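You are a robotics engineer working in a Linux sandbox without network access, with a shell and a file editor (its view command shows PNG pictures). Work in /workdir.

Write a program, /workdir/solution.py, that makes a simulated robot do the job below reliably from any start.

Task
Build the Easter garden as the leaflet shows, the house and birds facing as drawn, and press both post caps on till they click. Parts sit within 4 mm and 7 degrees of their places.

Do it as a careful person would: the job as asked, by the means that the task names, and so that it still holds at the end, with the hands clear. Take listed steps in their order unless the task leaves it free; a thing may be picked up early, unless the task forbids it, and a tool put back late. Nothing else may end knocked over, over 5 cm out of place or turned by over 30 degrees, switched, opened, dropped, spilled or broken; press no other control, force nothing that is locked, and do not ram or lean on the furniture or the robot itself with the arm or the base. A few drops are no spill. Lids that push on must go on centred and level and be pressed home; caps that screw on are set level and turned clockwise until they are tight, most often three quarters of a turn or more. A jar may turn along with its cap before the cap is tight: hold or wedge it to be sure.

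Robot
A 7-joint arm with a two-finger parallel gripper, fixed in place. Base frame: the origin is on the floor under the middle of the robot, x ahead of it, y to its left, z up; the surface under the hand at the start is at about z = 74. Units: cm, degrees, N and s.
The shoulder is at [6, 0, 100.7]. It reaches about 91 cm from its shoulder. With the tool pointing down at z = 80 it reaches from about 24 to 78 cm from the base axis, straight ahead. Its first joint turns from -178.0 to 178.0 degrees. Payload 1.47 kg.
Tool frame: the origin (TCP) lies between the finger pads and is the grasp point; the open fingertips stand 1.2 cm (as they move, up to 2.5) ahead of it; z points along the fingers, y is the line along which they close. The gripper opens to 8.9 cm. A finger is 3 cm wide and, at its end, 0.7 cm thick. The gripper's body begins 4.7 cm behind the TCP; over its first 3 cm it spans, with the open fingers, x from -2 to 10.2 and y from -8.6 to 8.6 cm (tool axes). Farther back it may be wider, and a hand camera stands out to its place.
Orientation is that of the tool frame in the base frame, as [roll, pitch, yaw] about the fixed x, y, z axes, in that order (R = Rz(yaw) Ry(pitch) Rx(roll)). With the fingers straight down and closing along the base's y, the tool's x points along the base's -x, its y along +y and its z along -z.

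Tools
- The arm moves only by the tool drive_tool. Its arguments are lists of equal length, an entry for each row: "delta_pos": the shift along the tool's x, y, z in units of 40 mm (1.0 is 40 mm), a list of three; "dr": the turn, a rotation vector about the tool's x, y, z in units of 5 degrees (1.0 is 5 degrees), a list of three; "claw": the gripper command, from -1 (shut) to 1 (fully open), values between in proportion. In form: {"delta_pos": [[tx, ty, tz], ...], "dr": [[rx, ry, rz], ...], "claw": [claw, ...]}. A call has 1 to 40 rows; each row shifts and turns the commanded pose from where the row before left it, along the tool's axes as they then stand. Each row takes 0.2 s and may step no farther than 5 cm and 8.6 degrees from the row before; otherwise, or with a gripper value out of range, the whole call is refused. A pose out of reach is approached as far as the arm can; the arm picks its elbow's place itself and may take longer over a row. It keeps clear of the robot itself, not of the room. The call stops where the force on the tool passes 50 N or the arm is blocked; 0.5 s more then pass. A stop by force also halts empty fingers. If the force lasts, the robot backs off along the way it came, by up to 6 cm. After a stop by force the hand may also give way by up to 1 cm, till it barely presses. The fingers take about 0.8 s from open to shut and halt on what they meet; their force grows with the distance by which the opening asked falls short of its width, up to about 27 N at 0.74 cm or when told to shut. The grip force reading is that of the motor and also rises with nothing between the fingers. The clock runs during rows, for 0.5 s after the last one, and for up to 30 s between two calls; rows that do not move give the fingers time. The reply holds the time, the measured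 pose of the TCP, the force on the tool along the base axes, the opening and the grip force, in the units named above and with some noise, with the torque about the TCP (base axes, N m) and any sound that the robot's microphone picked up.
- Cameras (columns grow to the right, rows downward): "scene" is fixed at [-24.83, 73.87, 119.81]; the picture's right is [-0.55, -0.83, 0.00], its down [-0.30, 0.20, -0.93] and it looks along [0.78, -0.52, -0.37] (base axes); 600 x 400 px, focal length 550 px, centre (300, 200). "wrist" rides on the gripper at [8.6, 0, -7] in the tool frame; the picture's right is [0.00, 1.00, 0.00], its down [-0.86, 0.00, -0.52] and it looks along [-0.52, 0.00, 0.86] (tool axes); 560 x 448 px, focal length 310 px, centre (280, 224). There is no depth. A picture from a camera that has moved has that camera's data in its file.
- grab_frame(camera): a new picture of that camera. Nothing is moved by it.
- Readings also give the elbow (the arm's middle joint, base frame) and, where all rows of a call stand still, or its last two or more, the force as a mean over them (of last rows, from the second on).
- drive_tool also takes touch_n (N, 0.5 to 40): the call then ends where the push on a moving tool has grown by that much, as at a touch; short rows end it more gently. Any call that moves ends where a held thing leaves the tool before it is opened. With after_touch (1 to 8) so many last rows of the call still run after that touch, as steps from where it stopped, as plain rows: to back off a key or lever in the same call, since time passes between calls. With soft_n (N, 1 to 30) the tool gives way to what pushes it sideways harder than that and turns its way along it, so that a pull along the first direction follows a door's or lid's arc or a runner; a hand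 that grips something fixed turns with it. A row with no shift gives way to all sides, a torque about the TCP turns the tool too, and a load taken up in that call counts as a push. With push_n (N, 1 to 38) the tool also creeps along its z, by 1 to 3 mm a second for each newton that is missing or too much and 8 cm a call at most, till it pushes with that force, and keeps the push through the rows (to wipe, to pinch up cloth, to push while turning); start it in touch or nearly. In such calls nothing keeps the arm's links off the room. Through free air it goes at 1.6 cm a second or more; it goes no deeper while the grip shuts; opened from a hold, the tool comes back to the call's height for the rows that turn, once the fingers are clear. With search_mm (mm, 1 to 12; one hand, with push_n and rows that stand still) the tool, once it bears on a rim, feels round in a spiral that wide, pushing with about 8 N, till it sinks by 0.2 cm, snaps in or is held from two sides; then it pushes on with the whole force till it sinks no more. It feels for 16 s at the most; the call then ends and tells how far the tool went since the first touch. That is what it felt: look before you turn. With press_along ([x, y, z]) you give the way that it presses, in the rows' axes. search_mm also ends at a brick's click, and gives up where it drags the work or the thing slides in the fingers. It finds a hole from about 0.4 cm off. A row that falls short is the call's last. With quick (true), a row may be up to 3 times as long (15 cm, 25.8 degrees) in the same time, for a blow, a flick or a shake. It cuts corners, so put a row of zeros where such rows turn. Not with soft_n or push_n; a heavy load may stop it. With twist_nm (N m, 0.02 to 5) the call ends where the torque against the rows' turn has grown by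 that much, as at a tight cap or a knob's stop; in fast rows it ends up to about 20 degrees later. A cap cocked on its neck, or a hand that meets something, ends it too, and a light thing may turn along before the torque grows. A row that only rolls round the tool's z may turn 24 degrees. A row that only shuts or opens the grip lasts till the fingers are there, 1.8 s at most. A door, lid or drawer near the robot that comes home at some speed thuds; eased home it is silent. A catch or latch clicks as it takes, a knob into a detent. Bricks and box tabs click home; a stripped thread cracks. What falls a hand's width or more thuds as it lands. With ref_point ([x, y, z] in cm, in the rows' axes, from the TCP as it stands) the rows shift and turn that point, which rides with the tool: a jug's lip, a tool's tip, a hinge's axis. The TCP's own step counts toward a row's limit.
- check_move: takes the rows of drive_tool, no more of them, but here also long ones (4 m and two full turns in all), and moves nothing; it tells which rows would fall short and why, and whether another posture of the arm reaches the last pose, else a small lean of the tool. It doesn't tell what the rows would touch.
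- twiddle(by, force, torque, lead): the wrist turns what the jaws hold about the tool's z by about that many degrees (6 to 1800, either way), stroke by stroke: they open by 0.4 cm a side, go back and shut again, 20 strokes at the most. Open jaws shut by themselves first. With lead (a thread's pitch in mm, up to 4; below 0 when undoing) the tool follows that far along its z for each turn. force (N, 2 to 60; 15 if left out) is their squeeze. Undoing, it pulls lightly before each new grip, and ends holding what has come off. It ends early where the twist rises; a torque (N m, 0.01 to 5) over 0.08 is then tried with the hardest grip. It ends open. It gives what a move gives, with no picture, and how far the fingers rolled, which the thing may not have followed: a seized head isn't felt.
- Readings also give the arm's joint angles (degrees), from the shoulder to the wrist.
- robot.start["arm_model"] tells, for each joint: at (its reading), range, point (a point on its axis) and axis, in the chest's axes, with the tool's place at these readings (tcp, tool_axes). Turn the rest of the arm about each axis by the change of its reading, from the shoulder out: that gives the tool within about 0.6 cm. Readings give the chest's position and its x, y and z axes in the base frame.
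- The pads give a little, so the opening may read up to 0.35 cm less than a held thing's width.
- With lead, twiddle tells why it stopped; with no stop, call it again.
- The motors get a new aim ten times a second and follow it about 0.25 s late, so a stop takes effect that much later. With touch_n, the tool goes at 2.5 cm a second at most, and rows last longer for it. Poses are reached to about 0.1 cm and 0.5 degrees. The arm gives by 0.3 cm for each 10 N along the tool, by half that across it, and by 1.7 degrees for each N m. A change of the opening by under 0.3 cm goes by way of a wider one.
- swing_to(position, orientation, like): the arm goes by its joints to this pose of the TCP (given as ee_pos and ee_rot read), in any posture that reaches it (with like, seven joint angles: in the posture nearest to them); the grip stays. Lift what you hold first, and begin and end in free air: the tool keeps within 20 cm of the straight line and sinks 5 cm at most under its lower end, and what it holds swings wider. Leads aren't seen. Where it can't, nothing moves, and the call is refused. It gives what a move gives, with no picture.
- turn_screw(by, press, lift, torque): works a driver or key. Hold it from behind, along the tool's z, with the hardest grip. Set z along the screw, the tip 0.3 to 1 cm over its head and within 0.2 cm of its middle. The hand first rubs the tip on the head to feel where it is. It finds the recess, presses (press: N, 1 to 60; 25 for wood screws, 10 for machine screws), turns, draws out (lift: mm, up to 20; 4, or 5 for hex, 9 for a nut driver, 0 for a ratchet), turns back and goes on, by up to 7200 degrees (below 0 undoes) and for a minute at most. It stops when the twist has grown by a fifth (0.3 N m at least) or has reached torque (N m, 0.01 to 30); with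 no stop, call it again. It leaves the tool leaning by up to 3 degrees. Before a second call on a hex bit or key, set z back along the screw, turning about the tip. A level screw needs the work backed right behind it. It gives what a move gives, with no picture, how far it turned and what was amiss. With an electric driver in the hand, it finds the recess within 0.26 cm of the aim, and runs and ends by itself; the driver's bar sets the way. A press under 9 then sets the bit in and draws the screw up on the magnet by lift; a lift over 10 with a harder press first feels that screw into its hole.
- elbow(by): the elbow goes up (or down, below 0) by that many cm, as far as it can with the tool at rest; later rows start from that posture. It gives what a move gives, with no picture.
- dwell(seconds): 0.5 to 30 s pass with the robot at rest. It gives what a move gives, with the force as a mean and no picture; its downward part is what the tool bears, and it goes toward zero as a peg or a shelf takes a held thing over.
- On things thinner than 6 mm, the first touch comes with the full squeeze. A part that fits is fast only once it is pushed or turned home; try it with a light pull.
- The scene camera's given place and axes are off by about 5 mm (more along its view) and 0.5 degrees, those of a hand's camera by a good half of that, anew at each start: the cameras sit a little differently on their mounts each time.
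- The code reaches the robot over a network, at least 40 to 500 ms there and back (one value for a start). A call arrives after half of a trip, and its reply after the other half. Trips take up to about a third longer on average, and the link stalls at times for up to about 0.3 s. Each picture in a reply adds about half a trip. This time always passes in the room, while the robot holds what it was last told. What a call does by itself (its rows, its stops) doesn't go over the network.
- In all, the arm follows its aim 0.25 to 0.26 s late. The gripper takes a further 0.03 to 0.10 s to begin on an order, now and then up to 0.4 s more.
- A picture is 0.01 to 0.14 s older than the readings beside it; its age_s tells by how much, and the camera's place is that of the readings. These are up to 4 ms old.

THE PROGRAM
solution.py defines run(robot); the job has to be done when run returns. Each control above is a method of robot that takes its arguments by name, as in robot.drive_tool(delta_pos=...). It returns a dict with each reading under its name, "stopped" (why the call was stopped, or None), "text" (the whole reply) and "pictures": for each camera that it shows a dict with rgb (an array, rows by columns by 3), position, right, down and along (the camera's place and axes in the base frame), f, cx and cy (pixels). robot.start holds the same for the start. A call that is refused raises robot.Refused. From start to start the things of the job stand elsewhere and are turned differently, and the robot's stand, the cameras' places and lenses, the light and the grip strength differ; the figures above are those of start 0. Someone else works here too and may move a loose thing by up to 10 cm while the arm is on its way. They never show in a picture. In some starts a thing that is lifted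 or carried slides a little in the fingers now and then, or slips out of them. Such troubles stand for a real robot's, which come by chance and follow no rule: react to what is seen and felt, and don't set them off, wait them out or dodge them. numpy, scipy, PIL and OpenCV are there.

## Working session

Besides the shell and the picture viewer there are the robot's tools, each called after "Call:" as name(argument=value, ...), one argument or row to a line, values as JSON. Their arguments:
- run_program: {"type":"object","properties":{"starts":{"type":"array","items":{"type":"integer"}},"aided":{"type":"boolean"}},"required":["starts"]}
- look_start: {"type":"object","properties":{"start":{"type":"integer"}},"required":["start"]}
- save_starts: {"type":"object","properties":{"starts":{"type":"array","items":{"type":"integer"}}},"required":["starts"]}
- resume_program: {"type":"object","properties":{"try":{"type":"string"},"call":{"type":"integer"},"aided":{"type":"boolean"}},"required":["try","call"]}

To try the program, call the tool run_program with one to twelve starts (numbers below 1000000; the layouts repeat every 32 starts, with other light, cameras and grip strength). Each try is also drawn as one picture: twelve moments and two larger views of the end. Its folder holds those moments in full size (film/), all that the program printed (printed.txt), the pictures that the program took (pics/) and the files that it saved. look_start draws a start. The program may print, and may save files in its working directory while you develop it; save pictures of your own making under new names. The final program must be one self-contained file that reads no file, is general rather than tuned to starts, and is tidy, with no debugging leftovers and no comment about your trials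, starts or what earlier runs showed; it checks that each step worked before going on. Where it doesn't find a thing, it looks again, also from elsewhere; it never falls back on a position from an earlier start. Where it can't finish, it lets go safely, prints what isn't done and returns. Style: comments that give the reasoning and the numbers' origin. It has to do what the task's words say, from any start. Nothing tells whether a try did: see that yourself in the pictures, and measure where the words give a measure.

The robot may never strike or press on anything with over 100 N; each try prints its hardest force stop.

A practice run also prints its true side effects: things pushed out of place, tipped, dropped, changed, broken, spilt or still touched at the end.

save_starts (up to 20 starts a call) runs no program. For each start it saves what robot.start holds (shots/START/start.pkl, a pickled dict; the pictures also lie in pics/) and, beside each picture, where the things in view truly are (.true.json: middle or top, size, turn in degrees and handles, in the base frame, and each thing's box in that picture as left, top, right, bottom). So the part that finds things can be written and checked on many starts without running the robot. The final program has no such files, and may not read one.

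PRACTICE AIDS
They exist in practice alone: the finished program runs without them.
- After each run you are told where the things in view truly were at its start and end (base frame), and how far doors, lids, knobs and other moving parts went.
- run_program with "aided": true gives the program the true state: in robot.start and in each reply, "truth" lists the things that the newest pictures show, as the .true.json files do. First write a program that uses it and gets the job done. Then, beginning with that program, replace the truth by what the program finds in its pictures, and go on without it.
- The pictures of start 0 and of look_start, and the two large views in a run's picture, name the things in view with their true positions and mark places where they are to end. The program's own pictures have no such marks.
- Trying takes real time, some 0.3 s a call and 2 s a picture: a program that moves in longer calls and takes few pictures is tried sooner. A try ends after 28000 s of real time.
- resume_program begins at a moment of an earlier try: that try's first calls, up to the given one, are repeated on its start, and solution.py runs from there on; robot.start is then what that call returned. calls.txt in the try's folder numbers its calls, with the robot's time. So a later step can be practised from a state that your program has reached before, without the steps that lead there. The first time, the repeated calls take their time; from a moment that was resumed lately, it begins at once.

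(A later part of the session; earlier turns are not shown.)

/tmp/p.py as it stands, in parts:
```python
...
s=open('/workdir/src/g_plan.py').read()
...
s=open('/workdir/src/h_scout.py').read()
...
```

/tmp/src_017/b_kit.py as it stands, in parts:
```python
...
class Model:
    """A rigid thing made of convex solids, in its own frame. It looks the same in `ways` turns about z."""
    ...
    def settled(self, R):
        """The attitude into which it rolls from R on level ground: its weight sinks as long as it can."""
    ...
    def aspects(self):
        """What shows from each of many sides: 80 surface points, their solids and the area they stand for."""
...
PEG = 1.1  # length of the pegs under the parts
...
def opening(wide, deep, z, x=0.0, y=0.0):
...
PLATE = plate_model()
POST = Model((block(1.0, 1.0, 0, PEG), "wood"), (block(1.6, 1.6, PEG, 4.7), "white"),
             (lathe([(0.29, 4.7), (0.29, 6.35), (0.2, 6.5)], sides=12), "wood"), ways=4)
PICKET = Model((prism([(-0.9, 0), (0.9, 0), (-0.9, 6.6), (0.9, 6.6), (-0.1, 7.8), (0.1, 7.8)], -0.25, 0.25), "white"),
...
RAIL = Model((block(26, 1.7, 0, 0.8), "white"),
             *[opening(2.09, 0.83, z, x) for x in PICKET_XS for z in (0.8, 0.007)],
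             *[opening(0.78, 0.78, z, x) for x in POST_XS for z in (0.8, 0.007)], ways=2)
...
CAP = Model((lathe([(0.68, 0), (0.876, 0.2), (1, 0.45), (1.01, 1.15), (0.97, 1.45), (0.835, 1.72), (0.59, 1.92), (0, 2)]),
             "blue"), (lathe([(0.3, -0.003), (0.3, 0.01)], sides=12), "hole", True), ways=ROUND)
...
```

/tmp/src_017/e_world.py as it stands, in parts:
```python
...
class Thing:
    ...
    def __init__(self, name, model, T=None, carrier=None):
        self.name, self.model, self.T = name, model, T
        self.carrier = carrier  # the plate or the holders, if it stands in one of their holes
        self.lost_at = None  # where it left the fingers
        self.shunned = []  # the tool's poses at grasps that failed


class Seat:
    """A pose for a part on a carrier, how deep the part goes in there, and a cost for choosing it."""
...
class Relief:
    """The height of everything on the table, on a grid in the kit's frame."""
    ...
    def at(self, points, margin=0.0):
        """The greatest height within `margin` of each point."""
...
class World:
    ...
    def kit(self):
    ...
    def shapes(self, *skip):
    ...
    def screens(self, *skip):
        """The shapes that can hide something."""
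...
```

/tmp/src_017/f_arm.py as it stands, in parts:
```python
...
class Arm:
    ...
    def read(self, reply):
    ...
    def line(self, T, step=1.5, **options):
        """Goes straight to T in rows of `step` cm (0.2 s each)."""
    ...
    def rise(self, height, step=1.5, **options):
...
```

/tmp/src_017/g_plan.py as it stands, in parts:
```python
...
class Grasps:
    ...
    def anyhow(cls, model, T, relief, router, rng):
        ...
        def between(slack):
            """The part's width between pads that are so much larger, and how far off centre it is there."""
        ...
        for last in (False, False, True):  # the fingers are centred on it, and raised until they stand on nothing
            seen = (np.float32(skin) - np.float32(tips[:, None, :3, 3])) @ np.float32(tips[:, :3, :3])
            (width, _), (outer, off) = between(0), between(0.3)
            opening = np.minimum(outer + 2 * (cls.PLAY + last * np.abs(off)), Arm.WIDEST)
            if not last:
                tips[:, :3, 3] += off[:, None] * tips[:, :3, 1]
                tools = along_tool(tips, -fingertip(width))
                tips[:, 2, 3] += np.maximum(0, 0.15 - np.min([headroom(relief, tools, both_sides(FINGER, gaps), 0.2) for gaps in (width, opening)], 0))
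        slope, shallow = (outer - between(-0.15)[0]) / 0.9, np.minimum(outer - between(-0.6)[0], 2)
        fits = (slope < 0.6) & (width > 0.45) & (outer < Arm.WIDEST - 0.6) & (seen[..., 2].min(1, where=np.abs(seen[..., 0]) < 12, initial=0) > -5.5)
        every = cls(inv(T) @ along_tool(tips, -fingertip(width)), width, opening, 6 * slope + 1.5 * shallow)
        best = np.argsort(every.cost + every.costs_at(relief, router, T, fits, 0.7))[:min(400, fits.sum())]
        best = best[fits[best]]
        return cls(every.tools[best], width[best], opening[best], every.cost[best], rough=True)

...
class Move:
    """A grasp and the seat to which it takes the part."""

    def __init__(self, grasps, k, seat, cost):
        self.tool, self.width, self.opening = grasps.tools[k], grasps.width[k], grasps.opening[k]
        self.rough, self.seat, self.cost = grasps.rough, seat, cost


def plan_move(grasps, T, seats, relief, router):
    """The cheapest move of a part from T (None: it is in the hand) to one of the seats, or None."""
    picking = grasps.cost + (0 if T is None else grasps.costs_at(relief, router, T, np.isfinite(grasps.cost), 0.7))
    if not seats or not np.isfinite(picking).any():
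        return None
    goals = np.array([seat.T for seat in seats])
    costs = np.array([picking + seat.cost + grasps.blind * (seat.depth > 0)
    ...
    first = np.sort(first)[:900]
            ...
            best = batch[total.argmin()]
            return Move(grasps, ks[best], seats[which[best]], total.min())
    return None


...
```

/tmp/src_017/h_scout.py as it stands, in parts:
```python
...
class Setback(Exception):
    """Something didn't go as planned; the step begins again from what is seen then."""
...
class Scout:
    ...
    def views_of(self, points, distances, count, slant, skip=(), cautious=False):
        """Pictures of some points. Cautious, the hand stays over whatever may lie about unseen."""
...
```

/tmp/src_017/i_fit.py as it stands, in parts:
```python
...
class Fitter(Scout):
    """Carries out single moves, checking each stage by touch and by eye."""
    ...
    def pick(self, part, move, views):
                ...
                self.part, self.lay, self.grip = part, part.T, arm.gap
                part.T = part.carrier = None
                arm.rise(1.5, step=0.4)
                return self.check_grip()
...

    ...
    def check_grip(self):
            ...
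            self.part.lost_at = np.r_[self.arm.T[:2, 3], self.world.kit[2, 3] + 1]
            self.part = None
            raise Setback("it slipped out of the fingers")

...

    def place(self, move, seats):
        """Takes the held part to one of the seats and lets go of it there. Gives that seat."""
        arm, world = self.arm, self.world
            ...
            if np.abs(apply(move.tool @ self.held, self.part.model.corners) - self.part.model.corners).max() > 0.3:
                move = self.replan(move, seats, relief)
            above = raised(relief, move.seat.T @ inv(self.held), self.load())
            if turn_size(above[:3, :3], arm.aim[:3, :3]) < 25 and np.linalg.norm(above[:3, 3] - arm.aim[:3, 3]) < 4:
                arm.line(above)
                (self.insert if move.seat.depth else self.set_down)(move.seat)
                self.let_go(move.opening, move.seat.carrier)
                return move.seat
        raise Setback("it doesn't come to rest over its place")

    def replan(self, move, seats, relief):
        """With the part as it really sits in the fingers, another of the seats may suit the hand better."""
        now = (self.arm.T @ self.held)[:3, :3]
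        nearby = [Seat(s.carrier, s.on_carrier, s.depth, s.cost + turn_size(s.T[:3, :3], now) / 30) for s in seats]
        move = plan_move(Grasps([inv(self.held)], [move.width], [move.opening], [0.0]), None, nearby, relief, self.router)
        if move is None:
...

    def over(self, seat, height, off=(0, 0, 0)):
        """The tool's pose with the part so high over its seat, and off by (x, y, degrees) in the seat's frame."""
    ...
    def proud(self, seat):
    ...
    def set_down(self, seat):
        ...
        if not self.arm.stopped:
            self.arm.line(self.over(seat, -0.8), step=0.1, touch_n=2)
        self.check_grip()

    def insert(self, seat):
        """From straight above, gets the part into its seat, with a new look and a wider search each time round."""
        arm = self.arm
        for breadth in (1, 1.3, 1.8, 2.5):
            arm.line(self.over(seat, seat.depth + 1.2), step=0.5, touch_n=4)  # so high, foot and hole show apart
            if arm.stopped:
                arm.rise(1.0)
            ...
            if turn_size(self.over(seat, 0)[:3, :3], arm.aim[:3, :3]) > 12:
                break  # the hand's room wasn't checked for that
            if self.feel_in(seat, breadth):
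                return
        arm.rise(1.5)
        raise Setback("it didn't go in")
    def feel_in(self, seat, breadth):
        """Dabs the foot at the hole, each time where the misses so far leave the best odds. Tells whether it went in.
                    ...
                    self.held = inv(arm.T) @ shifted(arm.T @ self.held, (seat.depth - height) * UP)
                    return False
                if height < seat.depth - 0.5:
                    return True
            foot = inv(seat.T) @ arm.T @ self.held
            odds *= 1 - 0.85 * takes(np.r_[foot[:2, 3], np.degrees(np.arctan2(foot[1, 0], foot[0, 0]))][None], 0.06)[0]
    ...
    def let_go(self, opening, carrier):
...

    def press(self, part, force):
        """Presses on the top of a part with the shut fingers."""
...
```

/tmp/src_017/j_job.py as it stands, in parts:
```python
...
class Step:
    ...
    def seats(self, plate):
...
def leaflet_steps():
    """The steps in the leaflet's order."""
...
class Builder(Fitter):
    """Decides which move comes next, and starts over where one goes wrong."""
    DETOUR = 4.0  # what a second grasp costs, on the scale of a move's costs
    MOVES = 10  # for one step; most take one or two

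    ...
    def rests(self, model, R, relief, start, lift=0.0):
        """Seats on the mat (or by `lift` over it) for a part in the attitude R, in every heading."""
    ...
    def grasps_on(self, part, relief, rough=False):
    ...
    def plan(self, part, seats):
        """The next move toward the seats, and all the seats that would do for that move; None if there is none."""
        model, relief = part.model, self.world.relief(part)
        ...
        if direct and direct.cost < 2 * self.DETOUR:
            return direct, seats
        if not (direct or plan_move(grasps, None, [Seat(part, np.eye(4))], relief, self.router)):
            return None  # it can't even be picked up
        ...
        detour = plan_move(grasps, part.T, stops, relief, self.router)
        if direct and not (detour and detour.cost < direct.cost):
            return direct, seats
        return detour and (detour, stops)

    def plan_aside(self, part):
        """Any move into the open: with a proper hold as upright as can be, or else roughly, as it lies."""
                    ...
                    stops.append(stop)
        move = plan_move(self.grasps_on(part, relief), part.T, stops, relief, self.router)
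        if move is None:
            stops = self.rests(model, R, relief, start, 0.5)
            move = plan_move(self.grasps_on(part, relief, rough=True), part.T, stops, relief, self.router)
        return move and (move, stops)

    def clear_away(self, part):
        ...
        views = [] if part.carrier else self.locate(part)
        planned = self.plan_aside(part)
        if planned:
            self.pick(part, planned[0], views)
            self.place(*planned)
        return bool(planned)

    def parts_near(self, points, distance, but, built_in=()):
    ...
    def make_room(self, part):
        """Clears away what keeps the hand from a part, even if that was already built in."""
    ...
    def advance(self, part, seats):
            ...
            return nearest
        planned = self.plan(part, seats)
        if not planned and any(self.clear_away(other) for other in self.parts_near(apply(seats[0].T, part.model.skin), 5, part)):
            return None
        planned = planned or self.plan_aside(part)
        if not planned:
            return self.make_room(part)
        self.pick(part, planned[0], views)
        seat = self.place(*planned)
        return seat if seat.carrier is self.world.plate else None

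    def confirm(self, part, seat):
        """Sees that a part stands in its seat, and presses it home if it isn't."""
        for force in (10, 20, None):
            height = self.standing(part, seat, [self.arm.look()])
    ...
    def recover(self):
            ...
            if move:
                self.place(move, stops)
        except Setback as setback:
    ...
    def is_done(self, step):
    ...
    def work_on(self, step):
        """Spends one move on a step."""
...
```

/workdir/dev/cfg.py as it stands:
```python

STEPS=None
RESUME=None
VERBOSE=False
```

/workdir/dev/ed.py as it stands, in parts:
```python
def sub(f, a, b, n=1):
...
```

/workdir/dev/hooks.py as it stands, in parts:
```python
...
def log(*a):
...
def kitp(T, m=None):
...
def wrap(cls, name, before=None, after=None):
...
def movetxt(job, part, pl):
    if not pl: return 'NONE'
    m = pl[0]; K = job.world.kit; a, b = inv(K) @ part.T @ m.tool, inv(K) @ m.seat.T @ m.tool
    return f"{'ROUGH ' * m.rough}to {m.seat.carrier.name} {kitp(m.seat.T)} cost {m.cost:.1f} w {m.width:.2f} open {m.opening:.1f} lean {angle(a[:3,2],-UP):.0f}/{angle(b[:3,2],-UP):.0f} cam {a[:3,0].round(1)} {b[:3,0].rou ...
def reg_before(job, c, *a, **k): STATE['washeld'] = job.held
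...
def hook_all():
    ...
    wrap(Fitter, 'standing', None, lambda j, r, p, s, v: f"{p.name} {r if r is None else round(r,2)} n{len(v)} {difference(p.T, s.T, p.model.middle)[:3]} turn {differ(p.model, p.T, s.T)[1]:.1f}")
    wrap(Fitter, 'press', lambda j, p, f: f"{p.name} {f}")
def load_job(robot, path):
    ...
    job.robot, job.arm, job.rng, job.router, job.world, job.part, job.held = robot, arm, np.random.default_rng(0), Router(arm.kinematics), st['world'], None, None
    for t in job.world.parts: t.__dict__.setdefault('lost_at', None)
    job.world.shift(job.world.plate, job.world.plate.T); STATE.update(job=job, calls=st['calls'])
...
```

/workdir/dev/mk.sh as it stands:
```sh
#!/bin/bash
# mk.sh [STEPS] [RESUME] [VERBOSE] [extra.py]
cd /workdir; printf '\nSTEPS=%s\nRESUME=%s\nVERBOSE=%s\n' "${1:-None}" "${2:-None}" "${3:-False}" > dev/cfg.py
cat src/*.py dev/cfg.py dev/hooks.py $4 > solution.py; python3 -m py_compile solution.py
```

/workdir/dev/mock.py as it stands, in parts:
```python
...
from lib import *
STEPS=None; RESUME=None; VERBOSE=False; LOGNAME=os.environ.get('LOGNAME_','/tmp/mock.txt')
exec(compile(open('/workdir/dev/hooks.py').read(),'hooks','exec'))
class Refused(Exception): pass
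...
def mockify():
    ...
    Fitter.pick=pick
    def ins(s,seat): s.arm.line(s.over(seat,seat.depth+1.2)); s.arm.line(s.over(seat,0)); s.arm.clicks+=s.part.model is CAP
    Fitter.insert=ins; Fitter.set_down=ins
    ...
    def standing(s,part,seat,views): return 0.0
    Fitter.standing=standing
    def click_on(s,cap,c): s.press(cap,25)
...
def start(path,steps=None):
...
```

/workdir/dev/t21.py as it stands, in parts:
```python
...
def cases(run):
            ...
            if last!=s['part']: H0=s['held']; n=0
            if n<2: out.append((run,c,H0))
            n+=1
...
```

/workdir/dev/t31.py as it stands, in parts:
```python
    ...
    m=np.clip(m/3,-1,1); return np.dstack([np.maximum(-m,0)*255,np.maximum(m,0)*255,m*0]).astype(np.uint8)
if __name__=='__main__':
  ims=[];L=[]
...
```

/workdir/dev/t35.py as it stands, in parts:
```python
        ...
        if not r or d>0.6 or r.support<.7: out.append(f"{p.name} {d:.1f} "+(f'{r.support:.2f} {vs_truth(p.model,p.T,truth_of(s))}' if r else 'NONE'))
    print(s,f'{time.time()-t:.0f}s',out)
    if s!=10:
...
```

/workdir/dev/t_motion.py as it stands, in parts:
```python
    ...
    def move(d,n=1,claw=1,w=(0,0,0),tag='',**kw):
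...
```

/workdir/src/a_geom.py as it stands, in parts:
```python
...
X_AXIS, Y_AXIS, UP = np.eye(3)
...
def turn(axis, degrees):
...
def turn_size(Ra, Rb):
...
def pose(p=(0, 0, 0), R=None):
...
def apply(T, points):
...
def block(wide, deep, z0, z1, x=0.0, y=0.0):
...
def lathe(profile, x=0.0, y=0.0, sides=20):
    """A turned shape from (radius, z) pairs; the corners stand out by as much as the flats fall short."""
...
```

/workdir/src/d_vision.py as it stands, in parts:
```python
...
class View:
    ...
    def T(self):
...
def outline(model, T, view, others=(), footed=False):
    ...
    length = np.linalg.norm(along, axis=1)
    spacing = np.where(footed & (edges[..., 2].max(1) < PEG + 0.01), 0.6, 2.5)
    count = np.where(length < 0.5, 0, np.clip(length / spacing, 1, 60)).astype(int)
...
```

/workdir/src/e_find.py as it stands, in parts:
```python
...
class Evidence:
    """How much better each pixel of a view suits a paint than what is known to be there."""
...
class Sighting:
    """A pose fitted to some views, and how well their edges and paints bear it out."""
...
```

View /workdir/v/a.png

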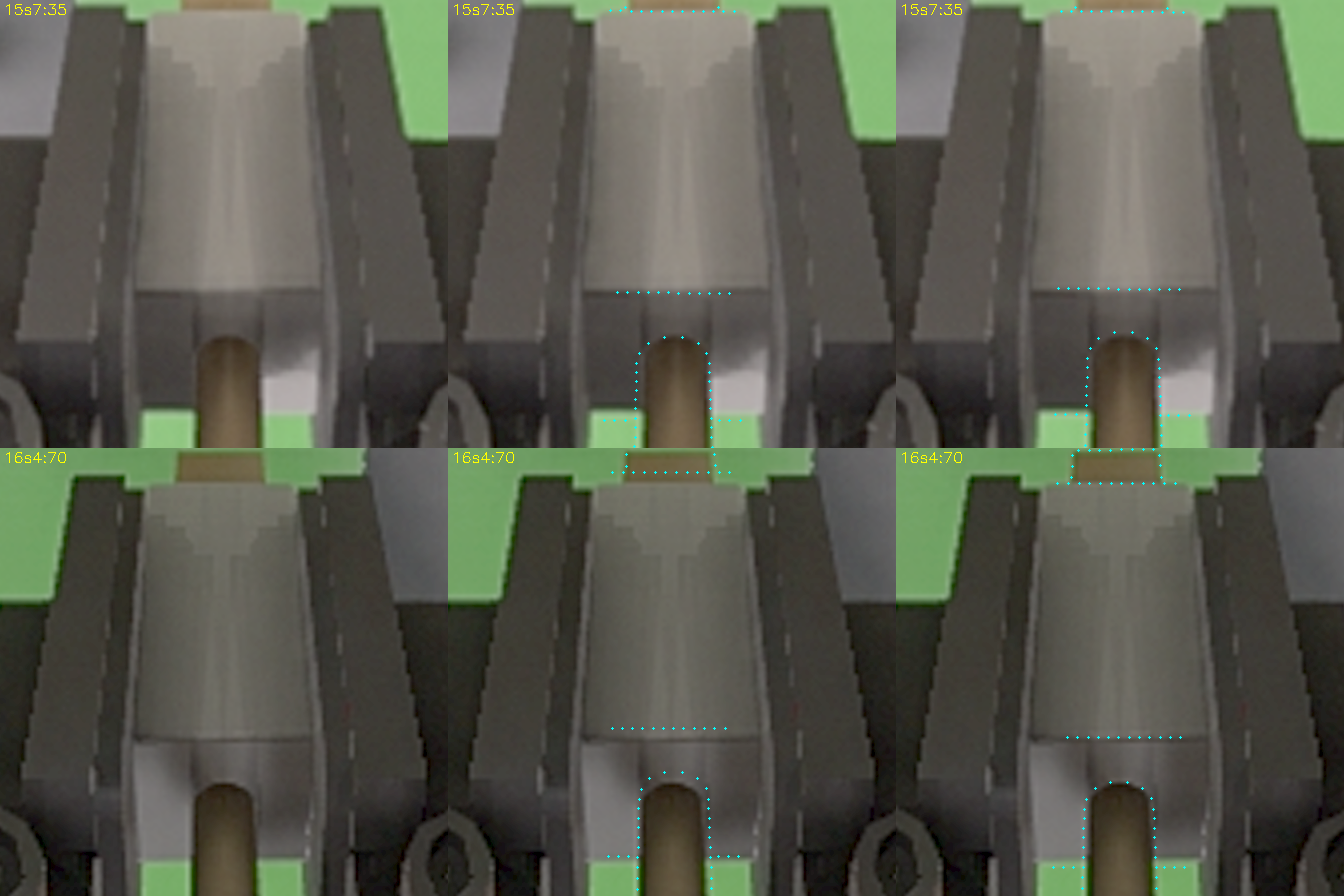

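```bash
cd /workdir/dev; cat > /tmp/e2.py <<'E'
import sys; sys.path.insert(0,'/workdir/dev')
from ed import sub
sub('b_kit.py','''POST = Model((block(1.0, 1.0, 0, PEG), "wood"), (block(1.6, 1.6, PEG, 4.7), "white"),
             (lathe([(0.29, 4.7), (0.29, 6.35), (0.2, 6.5)], sides=12), "wood"), ways=4)''',
'''# A post is 1.6 cm square, but its rounded edges draw its outline in.
POST = Model((block(0.97, 0.97, 0.02, PEG + 0.02), "wood"), (block(1.54, 1.54, PEG + 0.02, 4.68), "white"),
             (lathe([(0.255, 4.68), (0.255, 6.35), (0.2, 6.5)], sides=12), "wood"), ways=4)''')
sub('d_vision.py','edges[..., 2].max(1) < PEG + 0.01','edges[..., 2].max(1) < PEG + 0.03')
# firm push once the hole holds the foot
sub('i_fit.py','''                if height < seat.depth - 0.5:
                    return True
''','''                arm.rise(-height - 0.5, step=0.1, touch_n=self.FIRM)  # so a firm push turns it true
                height = self.proud(seat)
                if height < seat.depth - 0.5:
                    return True
''')
# a big slide sends it back to the planning
sub('i_fit.py','''                arm.line(above)
                (self.insert if move.seat.depth else self.set_down)(move.seat)
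                self.let_go(move.opening, move.seat.carrier)
                return move.seat
''','''                arm.line(above)
                if (self.insert if move.seat.depth else self.set_down)(move.seat):
                    self.let_go(move.opening, move.seat.carrier)
                    return move.seat
''')
sub('i_fit.py','''            self.arm.line(self.over(seat, -0.8), step=0.1, touch_n=2)
        self.check_grip()
''','''            self.arm.line(self.over(seat, -0.8), step=0.1, touch_n=2)
        self.check_grip()
        return True
''')
sub('i_fit.py','''        """From straight above, gets the part into its seat, with a new look and a wider search each time round."""
''','''        """From straight above, gets the part into its seat, with a new look and a wider search each time round.

        Gives False if the part has turned so far in the fingers that the hand's room must be checked anew.
        """
''')
sub('i_fit.py','''                break  # the hand's room wasn't checked for that
            if self.feel_in(seat, breadth):
                return
''','''                return False
            if self.feel_in(seat, breadth):
                return True
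''')
sub('i_fit.py','''    def press(self, part, force):''','''    def faces_right(self, part, seat):
        """A peg fits its hole in several ways; of these the seat's must suit a close look best."""
        views = self.views_of(apply(seat.T, part.model.corners), (20, 25), 3, 45, [part])
        evidences, others = [Evidence(view, self.world, [part]) for view in views], self.world.screens(part)
        best = max((Sighting(part.model, seat.T @ pose(R=turn(UP, a)), evidences, others) for a in (0, 90, 180, 270)), key=lambda s: s.merit)
        return turn_size(best.T[:3, :3], seat.T[:3, :3]) < 45

    def press(self, part, force):''')
sub('j_job.py','''        """Sees that a part stands in its seat, and presses it home if it isn't."""
''','''        """Sees that a part stands in its seat and faces as drawn, and presses it home if it isn't."""
        if part.model.ways == 1 and not self.faces_right(part, seat):
            part.carrier = None
            raise Setback("it faces the wrong way")
''')
sub('g_plan.py','''        slope, shallow = (outer - between(-0.15)[0]) / 0.9, np.minimum(outer - between(-0.6)[0], 2)
''','''        slope = (outer - between(-0.15)[0]) / 0.9
        shallow = sum(1 - between(-inset)[0] / (outer + 0.01) for inset in (0.3, 0.6))  # the share of it that only the pads' rims hold
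''')
sub('g_plan.py','6 * slope + 1.5 * shallow','6 * slope + 2.5 * shallow')
E
python3 /tmp/e2.py; sed -i 's/if n<2: out.append/if n<2 and (not os.environ.get("ONLY") or s["things"][4+s["part"]][0]==os.environ["ONLY"]): out.append/' t21.py; ONLY=post OMP_NUM_THREADS=1 python3 t21.py 15s4,15s7,16s4,16s7,17s6,17s9
```

```text
15s4 35 post         [-0.06 -0.07 -0.04] rot [-0.2 -0.6 -0. ] 1.1s
15s7 35 post         [0.   0.02 0.01] rot [ 0.1 -0.4  0.1] 1.1s
16s4 35 post         [-0.07 -0.02 -0.04] rot [ 0.1 -0.8  0.1] 1.0s
16s4 38 post         [-0.07 -0.03 -0.04] rot [ 0.1 -0.7  0.1] 1.1s
16s4 70 post         [-0.08 -0.03 -0.06] rot [ 0.1 -0.5  0. ] 1.0s
16s4 73 post         [-0.08 -0.02 -0.06] rot [ 0.1 -0.5  0. ] 1.0s
16s7 35 post         [-0.02  0.02 -0.01] rot [ 0.3 -0.3  0. ] 1.1s
16s7 38 post         [-0.01  0.02 -0.01] rot [ 0.3 -0.1  0. ] 1.1s
16s7 107 post         [0.01 0.03 0.  ] rot [ 0.2 -0.1  0. ] 1.0s
16s7 110 post         [0.01 0.03 0.  ] rot [0.2 0.  0. ] 1.0s
17s6 36 post         [0.03 0.   0.03] rot [ 0.  -0.2 -0. ] 1.0s
17s6 39 post         [0.02 0.02 0.03] rot [-0.2 -0.3 -0. ] 1.0s
17s6 68 post         [-0.   -0.01  0.03] rot [ 0.2 -0.7 -0.1] 1.0s
17s6 71 post         [ 0.01 -0.01  0.04] rot [ 0.2 -0.6 -0.1] 1.0s
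17s9 37 post         [ 0.01 -0.02  0.01] rot [-0.2 -0.2 -0. ] 1.3s
17s9 40 post         [ 0.01 -0.02  0.01] rot [-0.2 -0.2 -0. ] 1.1s
17s9 74 post         [-0.04 -0.03 -0.02] rot [-0.  -0.7 -0.1] 1.3s
17s9 77 post         [-0.04 -0.04 -0.02] rot [ 0.  -0.6 -0.1] 1.1s
```

```bash
cd /workdir/dev; cat > /tmp/e3.py <<'E'
import sys; sys.path.insert(0,'/workdir/dev')
from ed import sub
sub('g_plan.py','''    """A grasp and the seat to which it takes the part."""

    def __init__(self, grasps, k, seat, cost):
        self.tool, self.width, self.opening = grasps.tools[k], grasps.width[k], grasps.opening[k]
        self.rough, self.seat, self.cost = grasps.rough, seat, cost
''','''    """A grasp and the seat to which it takes the part. `risk` is the share of the cost that lies in picking it up."""

    def __init__(self, grasps, k, seat, seats, cost, risk):
        self.tool, self.width, self.opening, self.rough = grasps.tools[k], grasps.width[k], grasps.opening[k], grasps.rough
        self.seat, self.seats, self.cost, self.risk = seat, seats, cost, risk  # any of the `seats` would do
''')
sub('g_plan.py','return Move(grasps, ks[best], seats[which[best]], total.min())','return Move(grasps, ks[best], seats[which[best]], seats, total.min(), picking[ks[best]])')
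sub('i_fit.py','''    def place(self, move, seats):
        """Takes the held part to one of the seats and lets go of it there. Gives that seat."""''','''    def place(self, move):
        """Takes the held part to one of the move's seats and lets go of it there. Gives that seat."""''')
sub('i_fit.py','self.replan(move, seats, relief)','self.replan(move, relief)')
sub('i_fit.py','''    def replan(self, move, seats, relief):
        """With the part as it really sits in the fingers, another of the seats may suit the hand better."""
        now = (self.arm.T @ self.held)[:3, :3]
        nearby = [Seat(s.carrier, s.on_carrier, s.depth, s.cost + turn_size(s.T[:3, :3], now) / 30) for s in seats]
''','''    def replan(self, move, relief):
        """With the part as it really sits in the fingers, another of the seats may suit the hand better."""
        now = (self.arm.T @ self.held)[:3, :3]
        nearby = [Seat(s.carrier, s.on_carrier, s.depth, s.cost + turn_size(s.T[:3, :3], now) / 30) for s in move.seats]
''')
sub('i_fit.py','''                part.T = part.carrier = None
                arm.rise''','''                part.T, part.carrier, part.fetched = None, None, move.rough
                arm.rise''')
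sub('i_fit.py','''            self.part = None
            raise Setback("it slipped''','''            self.part.fetched, self.part = False, None
            raise Setback("it slipped''')
sub('e_world.py','''        self.shunned = []''','''        self.fetched = False  # whether it lies where a rough pinch has put it
        self.shunned = []''')
sub('j_job.py','''"""The next move toward the seats, and all the seats that would do for that move; None if there is none."""''','''"""The next move toward the seats, or None."""''')
sub('j_job.py','''            return direct, seats
        if not (direct''','''            return direct
        if not (direct''')
sub('j_job.py','''        if direct and not (detour and detour.cost < direct.cost):
            return direct, seats
        return detour and (detour, stops)
''','''        return self.or_roughly(part, min(filter(None, (direct, detour)), key=lambda move: move.cost, default=None), False)

    def or_roughly(self, part, move, or_none=True):
        """The move, or a rough pinch that fetches the part into the open where that is much safer (or the only way)."""
        if not (move.risk > self.RISKY and not part.fetched if move else or_none):
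            return move
        relief = self.world.relief(part)
        stops = self.rests(part.model, part.T[:3, :3], relief, part.T[:3, 3], 0.5)
        rough = plan_move(self.grasps_on(part, relief, rough=True), part.T, stops, relief, self.router)
        return rough if rough and not (move and move.risk < rough.risk + self.DETOUR) else move
''')
sub('j_job.py','''        move = plan_move(self.grasps_on(part, relief), part.T, stops, relief, self.router)
        if move is None:
            stops = self.rests(model, R, relief, start, 0.5)
            move = plan_move(self.grasps_on(part, relief, rough=True), part.T, stops, relief, self.router)
        return move and (move, stops)
''','''        return self.or_roughly(part, plan_move(self.grasps_on(part, relief), part.T, stops, relief, self.router))
''')
sub('j_job.py','''        planned = self.plan_aside(part)
        if planned:
            self.pick(part, planned[0], views)
            self.place(*planned)
        return bool(planned)
''','''        move = self.plan_aside(part)
        if move:
            self.pick(part, move, views)
            self.place(move)
        return bool(move)
''')
sub('j_job.py','''        planned = self.plan(part, seats)
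        if not planned and''','''        move = self.plan(part, seats)
        if not move and''')
sub('j_job.py','''        planned = planned or self.plan_aside(part)
        if not planned:
            return self.make_room(part)
        self.pick(part, planned[0], views)
        seat = self.place(*planned)
''','''        move = move or self.plan_aside(part)
        if not move:
            return self.make_room(part)
        self.pick(part, move, views)
        seat = self.place(move)
''')
sub('j_job.py','self.place(move, stops)','self.place(move)')
sub('j_job.py','''    MOVES = 10''','''    RISKY = 9.0  # a grasp that costs more is both cramped and at the pads' rim
    MOVES = 10''')
s=open('/workdir/dev/hooks.py').read()
s=s.replace("m = pl[0]; K","m = pl; K").replace("cost {m.cost:.1f} w","cost {m.cost:.1f} risk {m.risk:.1f} w").replace("t.__dict__.setdefault('lost_at', None)","t.__dict__.setdefault('lost_at', None); t.__dict__.setdefault('fetched', False)")
s=s.replace("    wrap(Fitter, 'press',","    wrap(Fitter, 'faces_right', None, lambda j, r, p, s: str(r))\n    wrap(Fitter, 'press',")
open('/workdir/dev/hooks.py','w').write(s)
s=open('/workdir/dev/mock.py').read()
s=s.replace("s.arm.clicks+=s.part.model is CAP","s.arm.clicks+=s.part.model is CAP; return True").replace("    Fitter.standing=standing","    Fitter.standing=standing; Fitter.faces_right=lambda s,p,t:True")
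open('/workdir/dev/mock.py','w').write(s)
E
python3 /tmp/e3.py; cat sumlog.py; ./runmock.sh t24.py "6 9" "list(range(9,20))"; grep -h "plan.* ->" /tmp/mock_6.txt /tmp/mock_9.txt | cut -c1-130
```

```text
import sys,re,glob
for run in sys.argv[1:]:
    r,_,s=run.partition('s'); f=glob.glob(f'/workdir/runs/{int(r):03d}_start{s}/log.txt')[0]; print('##',run); cur=None; out=[]
    for l in open(f):
        m=re.match(r'\[\s*(\d+)\s+(\d+)\]\s+(.*)',l)
        if not m: out.append(l.rstrip()[:150]); continue
        c,t,x=m.groups()
        if x.startswith('work_on'): out.append(f'\n{c}/{t}s '+x[13:].replace(' move ','#'))
        elif re.match(r'plan(_aside)? ->',x):
            k=re.search(r'(ROUGH )?to (\w+).*cost (\S+) w (\S+).*lean (\S+)',x); out.append(f" [{'R ' if k[1] else ''}{k[2]} c{k[3]} w{k[4]} l{k[5]}]" if k else ' [none]')
        elif x.startswith('sink'): out.append('.')
        elif x.startswith('regard'):
            v=[float(a) for a in re.findall(r'-?\d+\.\d*',x)]
            out.append(f' R({v[0]:.2f},{v[1]:.2f},{v[2]:.2f};{v[4]:.0f},s{v[6]:.0f})' if max(map(abs,v[:3]))>.12 or max(map(abs,v[3:]))>4 else 'r'+('!' if 'False' in x else ''))
        elif x.startswith('SETBACK'): 
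            k=' !!'+x[11:80]
            if not out or out[-1].split(' ',2)[-1]!=k.split(' ',2)[-1]: out.append(k)
        elif re.match('search|clear_away|press|recover|replan|make_room|held_side|inspect|REFUSED|track',x): out.append(' '+x[:45].replace('REFUSED swing_to it found no way there; nothi','ref').replace('held_sideways -> ','hs:'))
        elif x.startswith('standing') and (' None' in x or float(x.split(' n')[0].split()[-1])>.2): out.append(' '+x[:34])
        elif x.startswith('identify') and 'NONE' in x: out.append(' '+x)
        elif x.startswith('. ') and re.search(r'left the tool|thud|blocked|passed',x): out.append(f' <{c}:'+re.search(r'left the tool|thud|blocked|passed',x)[0]+'>')
        elif x=='end': out.append(f'\nend {t}s')
    print(''.join(out))
9 False calls 72 cpu 18 moves [1, 1, 10, 0, 0, 0, 0, 0, 0, 0, 0] | The house: unknown. The house: unknown. The house: unknown. The house: unknown. The house: unknown. The house: unknown. The house: unknown. The house: unknown. The house: unknown. The house: unknown. 
6 True calls 364 cpu 60 moves [1, 1, 1, 1, 2, 2, 2, 2, 1, 1, 1] | 
[  27     7]   plan -> to plate [-12.01  20.63   6.42] tilt 0 yaw -150 cost 1.2 risk 1.2 w 2.02 open 2.8 lean 0/0 cam [-1.  -0.2 -
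[  59     8]   plan -> to plate [11.99 20.65  6.42] tilt 0 yaw 90 cost 6.9 risk 2.2 w 2.02 open 2.8 lean 10/77 cam [ 1.   0.1 -0.2
[  92    10]   plan -> to plate [-9.2  15.23  0.92] tilt 0 yaw 0 cost 0.0 risk 0.0 w 4.00 open 4.8 lean 0/0 cam [ 0.3  1.  -0. ] [
[ 112    11]   plan -> to plate [-9.2  15.23  6.61] tilt 0 yaw 0 cost 0.4 risk 0.3 w 4.80 open 5.6 lean 0/0 cam [-0.7  0.7 -0. ] [
[ 132    12]   plan -> NONE
[ 132    15]   plan_aside -> ROUGH to mat [18.53  8.26  0.82] tilt 83 yaw -170 cost 2.3 risk 2.0 w 7.16 open 8.0 lean 20/20 cam [ 
[ 150    17]   plan -> to plate [ 4.8  16.25  0.82] tilt 0 yaw 105 cost 3.5 risk 0.9 w 2.15 open 3.0 lean 30/53 cam [0.4 0.8 0.5] 
[ 172    39]   plan -> to mat [27.78  0.61  0.33] tilt 83 yaw -102 cost 12.7 risk 5.0 w 0.60 open 2.4 lean 0/1 cam [-0.9  0.4 -0. 
[ 191    40]   plan -> to plate [ 8.1  16.25  0.82] tilt 0 yaw -180 cost 3.6 risk 2.5 w 2.15 open 3.0 lean 60/23 cam [-0.4  0.2  0
[ 217    41]   plan -> NONE
[ 217    46]   plan_aside -> ROUGH to mat [31.02  2.6   0.83] tilt 83 yaw 173 cost 0.1 risk 0.0 w 2.47 open 3.3 lean 4/4 cam [-0.6
[ 237    48]   plan -> to plate [11.4  16.25  0.82] tilt 0 yaw 30 cost 2.9 risk 1.4 w 2.15 open 3.0 lean 50/33 cam [0.  0.6 0.8] [
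[ 257    53]   plan -> to holders [33.8 14.   0.2] tilt 0 yaw 90 cost 8.1 risk 3.3 w 4.88 open 5.7 lean 30/30 cam [0.7 0.5 0.5] [ 
[ 274    53]   plan -> to plate [-0.8  15.24  0.92] tilt 0 yaw 0 cost 0.0 risk 0.0 w 2.60 open 3.4 lean 0/0 cam [ 0.  1. -0.] [ 1.
[ 297    55]   plan -> to plate [-4.79 10.24  0.92] tilt 0 yaw -90 cost 2.1 risk 1.3 w 2.90 open 3.8 lean 20/20 cam [ 0.6 -0.7 -0.
[ 322    56]   plan -> to plate [ 3.41 10.45  0.92] tilt 0 yaw -90 cost 1.7 risk 1.3 w 2.90 open 3.8 lean 20/20 cam [ 0.8  0.5 -0.
[ 343    60]   plan -> to plate [ 9.6  10.65  0.92] tilt 0 yaw -90 cost 1.6 risk 0.7 w 2.60 open 3.4 lean 20/20 cam [-0.1  0.9 -0.
[  25    10]   plan -> to plate [-12.01  20.58   6.4 ] tilt 0 yaw -150 cost 1.2 risk 1.2 w 2.02 open 2.8 lean 0/0 cam [-1.   0.3 -
[  50    17]   plan -> to plate [11.99 20.6   6.4 ] tilt 0 yaw -150 cost 0.4 risk 0.3 w 2.02 open 2.8 lean 0/0 cam [-0.4  0.9 -0. 
```

```bash
cd /workdir/dev; ls ../runs/*/state00.pkl ../runs/*/state002?.pkl | tr '\n' ' '; cat > mc.py <<'E'
"""Monte-Carlo of dropped parts: mc.py SEED0 SEED1"""
import sys,os
os.environ['LOGNAME_']=f'/tmp/mc_log_{sys.argv[1]}.txt'
exec(open('mock.py').read())
import io
PATHS=sorted(glob.glob('../runs/013_start*/state00.pkl')+glob.glob('../runs/01[4-7]_start*/state002[0-5].pkl'))
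def drop(model,relief,at,rng):
    pts=np.vstack([model.skin,model.aspects[1].reshape(-1,3)[::5]])-model.balance
    def h(R,xy):
        p=pts@R.T; p[:,:2]+=xy; return (relief.at(p)-p[:,2]).max()
    R=model.settled(Rotation.random(1,rng).as_matrix()[0]); xy=at[:2]; z=h(R,xy)
    if model is RAIL: R=turn(UP,np.degrees(np.arctan2(*STATE['job'].world.kit[1::-1,0]))+rng.normal(0,15)); z=h(R,xy)
    for k in range(1500):
        s=rng.choice([1,.3]); R1=Rotation.from_rotvec(rng.normal(0,.06*s*(.3 if model is RAIL else 1),3)).as_matrix()@R; d=rng.normal(0,.12*s,2); z1=h(R1,xy+d)
        if z1<z-.12*np.linalg.norm(d): R,xy,z=R1,xy+d,z1
    return pose(np.r_[xy,z]-R@model.balance,R)
def setup(seed):
    rng=np.random.default_rng(seed)
    while True:
        path=PATHS[rng.integers(len(PATHS))]; job=start(path); W=job.world
        if all(p.T is not None for p in W.parts): break
    job.steps=leaflet_steps(); k=int(rng.integers(20)); used=[]
    for st in job.steps[:k+1]:
        st.part=[p for p in W.parts if p.model is st.model and p not in used][0]; used.append(st.part); seat=st.seats(W.plate)[0]
        if st.index<k: st.seat=seat; st.part.T,st.part.carrier=seat.T,W.plate
    part=st.part; t=rng.random(); at=(1-t)*part.T[:3,3]+t*seat.T[:3,3]+rng.normal(0,3,3)
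    part.T=part.carrier=None; relief=Relief(W.kit,W.shapes()); part.T=drop(part.model,relief,at,rng)
    job.steps=job.steps[:k+1]; job.arm.clicks=0
    return job,st,path
if __name__=='__main__':
    mockify(); hook_all(); Builder.inspect=lambda s:None; Builder.MOVES=6
    for seed in range(int(sys.argv[1]),int(sys.argv[2])):
        job,st,path=setup(seed); part=st.part; where=kitp(part.T,part.model); t=time.time(); buf=io.StringIO(); log('#### seed',seed); risks=[]
        pk=Fitter.pick
        def pick(p,m,v): risks.append(f"{'R'*m.rough}{m.risk:.0f}{'' if p is part else p.name[:3]}"); return pk(job,p,m,v)
        job.pick=pick
        with contextlib.redirect_stdout(buf):
            try:
                while (s:=next((s for s in job.steps if not job.is_done(s)),None)) and s.moves<6 and buf.getvalue().count('\n')<2: job.work_on(s)
            except Exception: print(traceback.format_exc()[-300:])
        print(seed,'ok  ' if s is None else 'FAIL',path.split('/')[2][4:],st.index,part.name,where,risks,f'{time.time()-t:.0f}s',buf.getvalue().replace('\n',' ')[:120],flush=True)
E
OMP_NUM_THREADS=1 timeout 200 python3 mc.py 0 4; (OMP_NUM_THREADS=1 nice -n 19 python3 mc.py 4 120 > /tmp/mc_a.txt 2>&1 &) ; cd ..; dev/mk.sh
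```

```text
../runs/009_start10/state00.pkl ../runs/010_start10/state00.pkl ../runs/011_start10/state00.pkl ../runs/012_start10/state00.pkl ../runs/013_start0/state00.pkl ../runs/013_start1/state00.pkl ../runs/013_start11/state00.pkl ../runs/013_start12/state00.pkl ../runs/013_start2/state00.pkl ../runs/013_start3/state00.pkl ../runs/013_start4/state00.pkl ../runs/013_start5/state00.pkl ../runs/013_start6/state00.pkl ../runs/013_start7/state00.pkl ../runs/013_start8/state00.pkl ../runs/013_start9/state00.pkl ../runs/014_start10/state0022.pkl ../runs/014_start2/state0022.pkl ../runs/015_start4/state0022.pkl ../runs/015_start7/state0022.pkl ../runs/016_start4/state0022.pkl ../runs/016_start7/state0022.pkl ../runs/017_start6/state0023.pkl ../runs/017_start9/state0024.pkl 0 ok   start7 12 roof [26.37  8.95  1.82] tilt 139 yaw 149 ['R0', '0', '1', '2'] 22s 
1 ok   start7 10 cap [13.07 18.32  3.01] tilt 89 yaw -130 ['R0', '1'] 43s 
2 ok   start4 5 picket [-7.18 18.48  2.93] tilt 90 yaw -14 ['R0', '2', '0'] 27s 
3 ok   start4 1 post [-17.02  11.61   0.77] tilt 90 yaw 163 ['R2', '1', '6'] 42s 
```

Call:
run_program(
  starts=[4,0],
)

```text
start 4: the program ran to its end; ended at 1598 s after 919 calls; force stops 0; side effects: none; picture: runs/018_start4/film.png
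truly, at the start (base frame, cm): fence picket middle [57.0, 13.5, 78.6], turned -90.0 degrees; fence picket middle [57.0, 8.5, 78.6], turned -90.0 degrees; fence picket middle [57.0, 3.5, 78.6], turned -90.0 degrees; fence picket middle [50.0, 13.5, 78.6], turned -90.0 degrees; fence picket middle [50.0, 8.5, 78.6], turned -90.0 degrees; fence picket middle [50.0, 3.5, 78.6], turned -90.0 degrees; fence post middle [42.5, 11.0, 78.0], turned -90.0 degrees; fence post middle [42.5, 4.5, 78.0], turned -90.0 degrees; fence rail middle [36.0, -17.0, 75.8], turned -90.0 degrees; hen house middle [29.3, -30.9, 78.0], turned -37.0 degrees; hen house roof middle [32.6, -49.4, 76.0], turned -146.0 degrees; wooden tulip middle [53.2, -45.8, 75.3], turned 21.0 degrees; wooden tulip middle [63.7, -48.4, 74.7], turned 167.0 degrees; wooden tulip middle [46.5, -44.0, 75.3], turned 22.0 degrees; wooden hen middle [48.4, -56.6, 77.1], turned -2.0 degrees; peg chick middle [66.0, -41.5, 76.7], turned 42.0 degrees
truly, at the end (base frame, cm): fence picket middle [56.6, -25.6, 79.3], turned 90.0 degrees; fence picket middle [56.6, -22.1, 79.3], turned 90.0 degrees; fence picket middle [56.6, -18.8, 79.3], turned 90.0 degrees; fence picket middle [56.6, -15.4, 79.3], turned 90.0 degrees; fence picket middle [56.6, -12.0, 79.3], turned 90.0 degrees; fence picket middle [56.6, -8.6, 79.3], turned 90.0 degrees; fence post middle [56.6, -29.0, 78.7], turned -91.0 degrees; fence post middle [56.6, -5.0, 78.7], turned -90.0 degrees; fence rail middle [56.6, -17.0, 80.6], turned -90.0 degrees; hen house middle [51.2, -7.9, 78.9], turned -90.0 degrees; hen house roof middle [51.2, -7.9, 82.6], turned -90.0 degrees; wooden tulip middle [52.2, -21.8, 79.0], turned 180.0 degrees; wooden tulip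 middle [52.2, -25.1, 79.0], turned 140.0 degrees; wooden tulip middle [52.3, -28.4, 79.0], turned 163.0 degrees; wooden hen middle [51.2, -16.4, 78.6], turned -90.0 degrees; peg chick middle [46.0, -12.2, 78.2], turned -90.0 degrees
The cap: it isn't where it was.
The chick: it didn't go in.
The garden is built, and both caps have clicked.

start 0: the program ran to its end; ended at 1920 s after 1074 calls; force stops 0; side effects: none; picture: runs/018_start0/film.png
truly, at the start (base frame, cm): fence picket middle [34.3, 60.5, 78.6], turned -45.0 degrees; fence picket middle [37.8, 56.9, 78.6], turned -45.0 degrees; fence picket middle [41.4, 53.4, 78.6], turned -45.0 degrees; fence picket middle [29.3, 55.5, 78.6], turned -45.0 degrees; fence picket middle [32.9, 52.0, 78.6], turned -45.0 degrees; fence picket middle [36.4, 48.4, 78.6], turned -45.0 degrees; fence post middle [25.8, 48.4, 78.0], turned -45.0 degrees; fence post middle [30.4, 43.8, 78.0], turned -45.0 degrees; fence rail middle [41.0, 24.0, 75.8], turned -45.0 degrees; hen house middle [64.6, -0.7, 78.0], turned 48.0 degrees; hen house roof middle [43.6, 9.4, 75.8], turned -44.0 degrees; wooden tulip middle [43.7, 15.3, 75.3], turned 45.0 degrees; wooden tulip middle [80.9, 27.0, 74.7], turned -96.0 degrees; wooden tulip middle [84.9, 15.1, 75.0], turned 133.0 degrees; wooden hen middle [53.9, 12.3, 77.7], turned 99.0 degrees; peg chick middle [51.4, -0.3, 76.7], turned -5.0 degrees
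truly, at the end (base frame, cm): fence picket middle [61.4, 32.6, 79.3], turned 137.0 degrees; fence picket middle [59.0, 34.9, 79.3], turned 136.0 degrees; fence picket middle [56.5, 37.3, 79.3], turned 136.0 degrees; fence picket middle [54.1, 39.6, 79.3], turned 136.0 degrees; fence picket middle [51.6, 42.0, 79.3], turned 136.0 degrees; fence picket middle [49.2, 44.3, 79.3], turned -44.0 degrees; fence post middle [64.0, 30.2, 78.7], turned -134.0 degrees; fence post middle [46.6, 46.7, 78.7], turned 46.0 degrees; fence rail middle [55.4, 38.5, 80.6], turned -44.0 degrees; hen house middle [44.9, 40.9, 78.9], turned -44.0 degrees; hen house roof middle [44.9, 40.9, 82.6], turned -43.0 degrees; wooden tulip middle [55.7, 31.9, 79.0], turned 156.0 degrees; wooden tulip middle [58.1, 29.7, 79.0], turned -157.0 degrees; wooden tulip middle [60.7, 27.4, 79.0], turned -144.0 degrees; wooden hen middle [51.1, 35.0, 78.6], turned -43.0 degrees; peg chick middle [50.6, 28.6, 78.2], turned -44.0 degrees
The house: it didn't go in.
The garden is built, and both caps have clicked.
```

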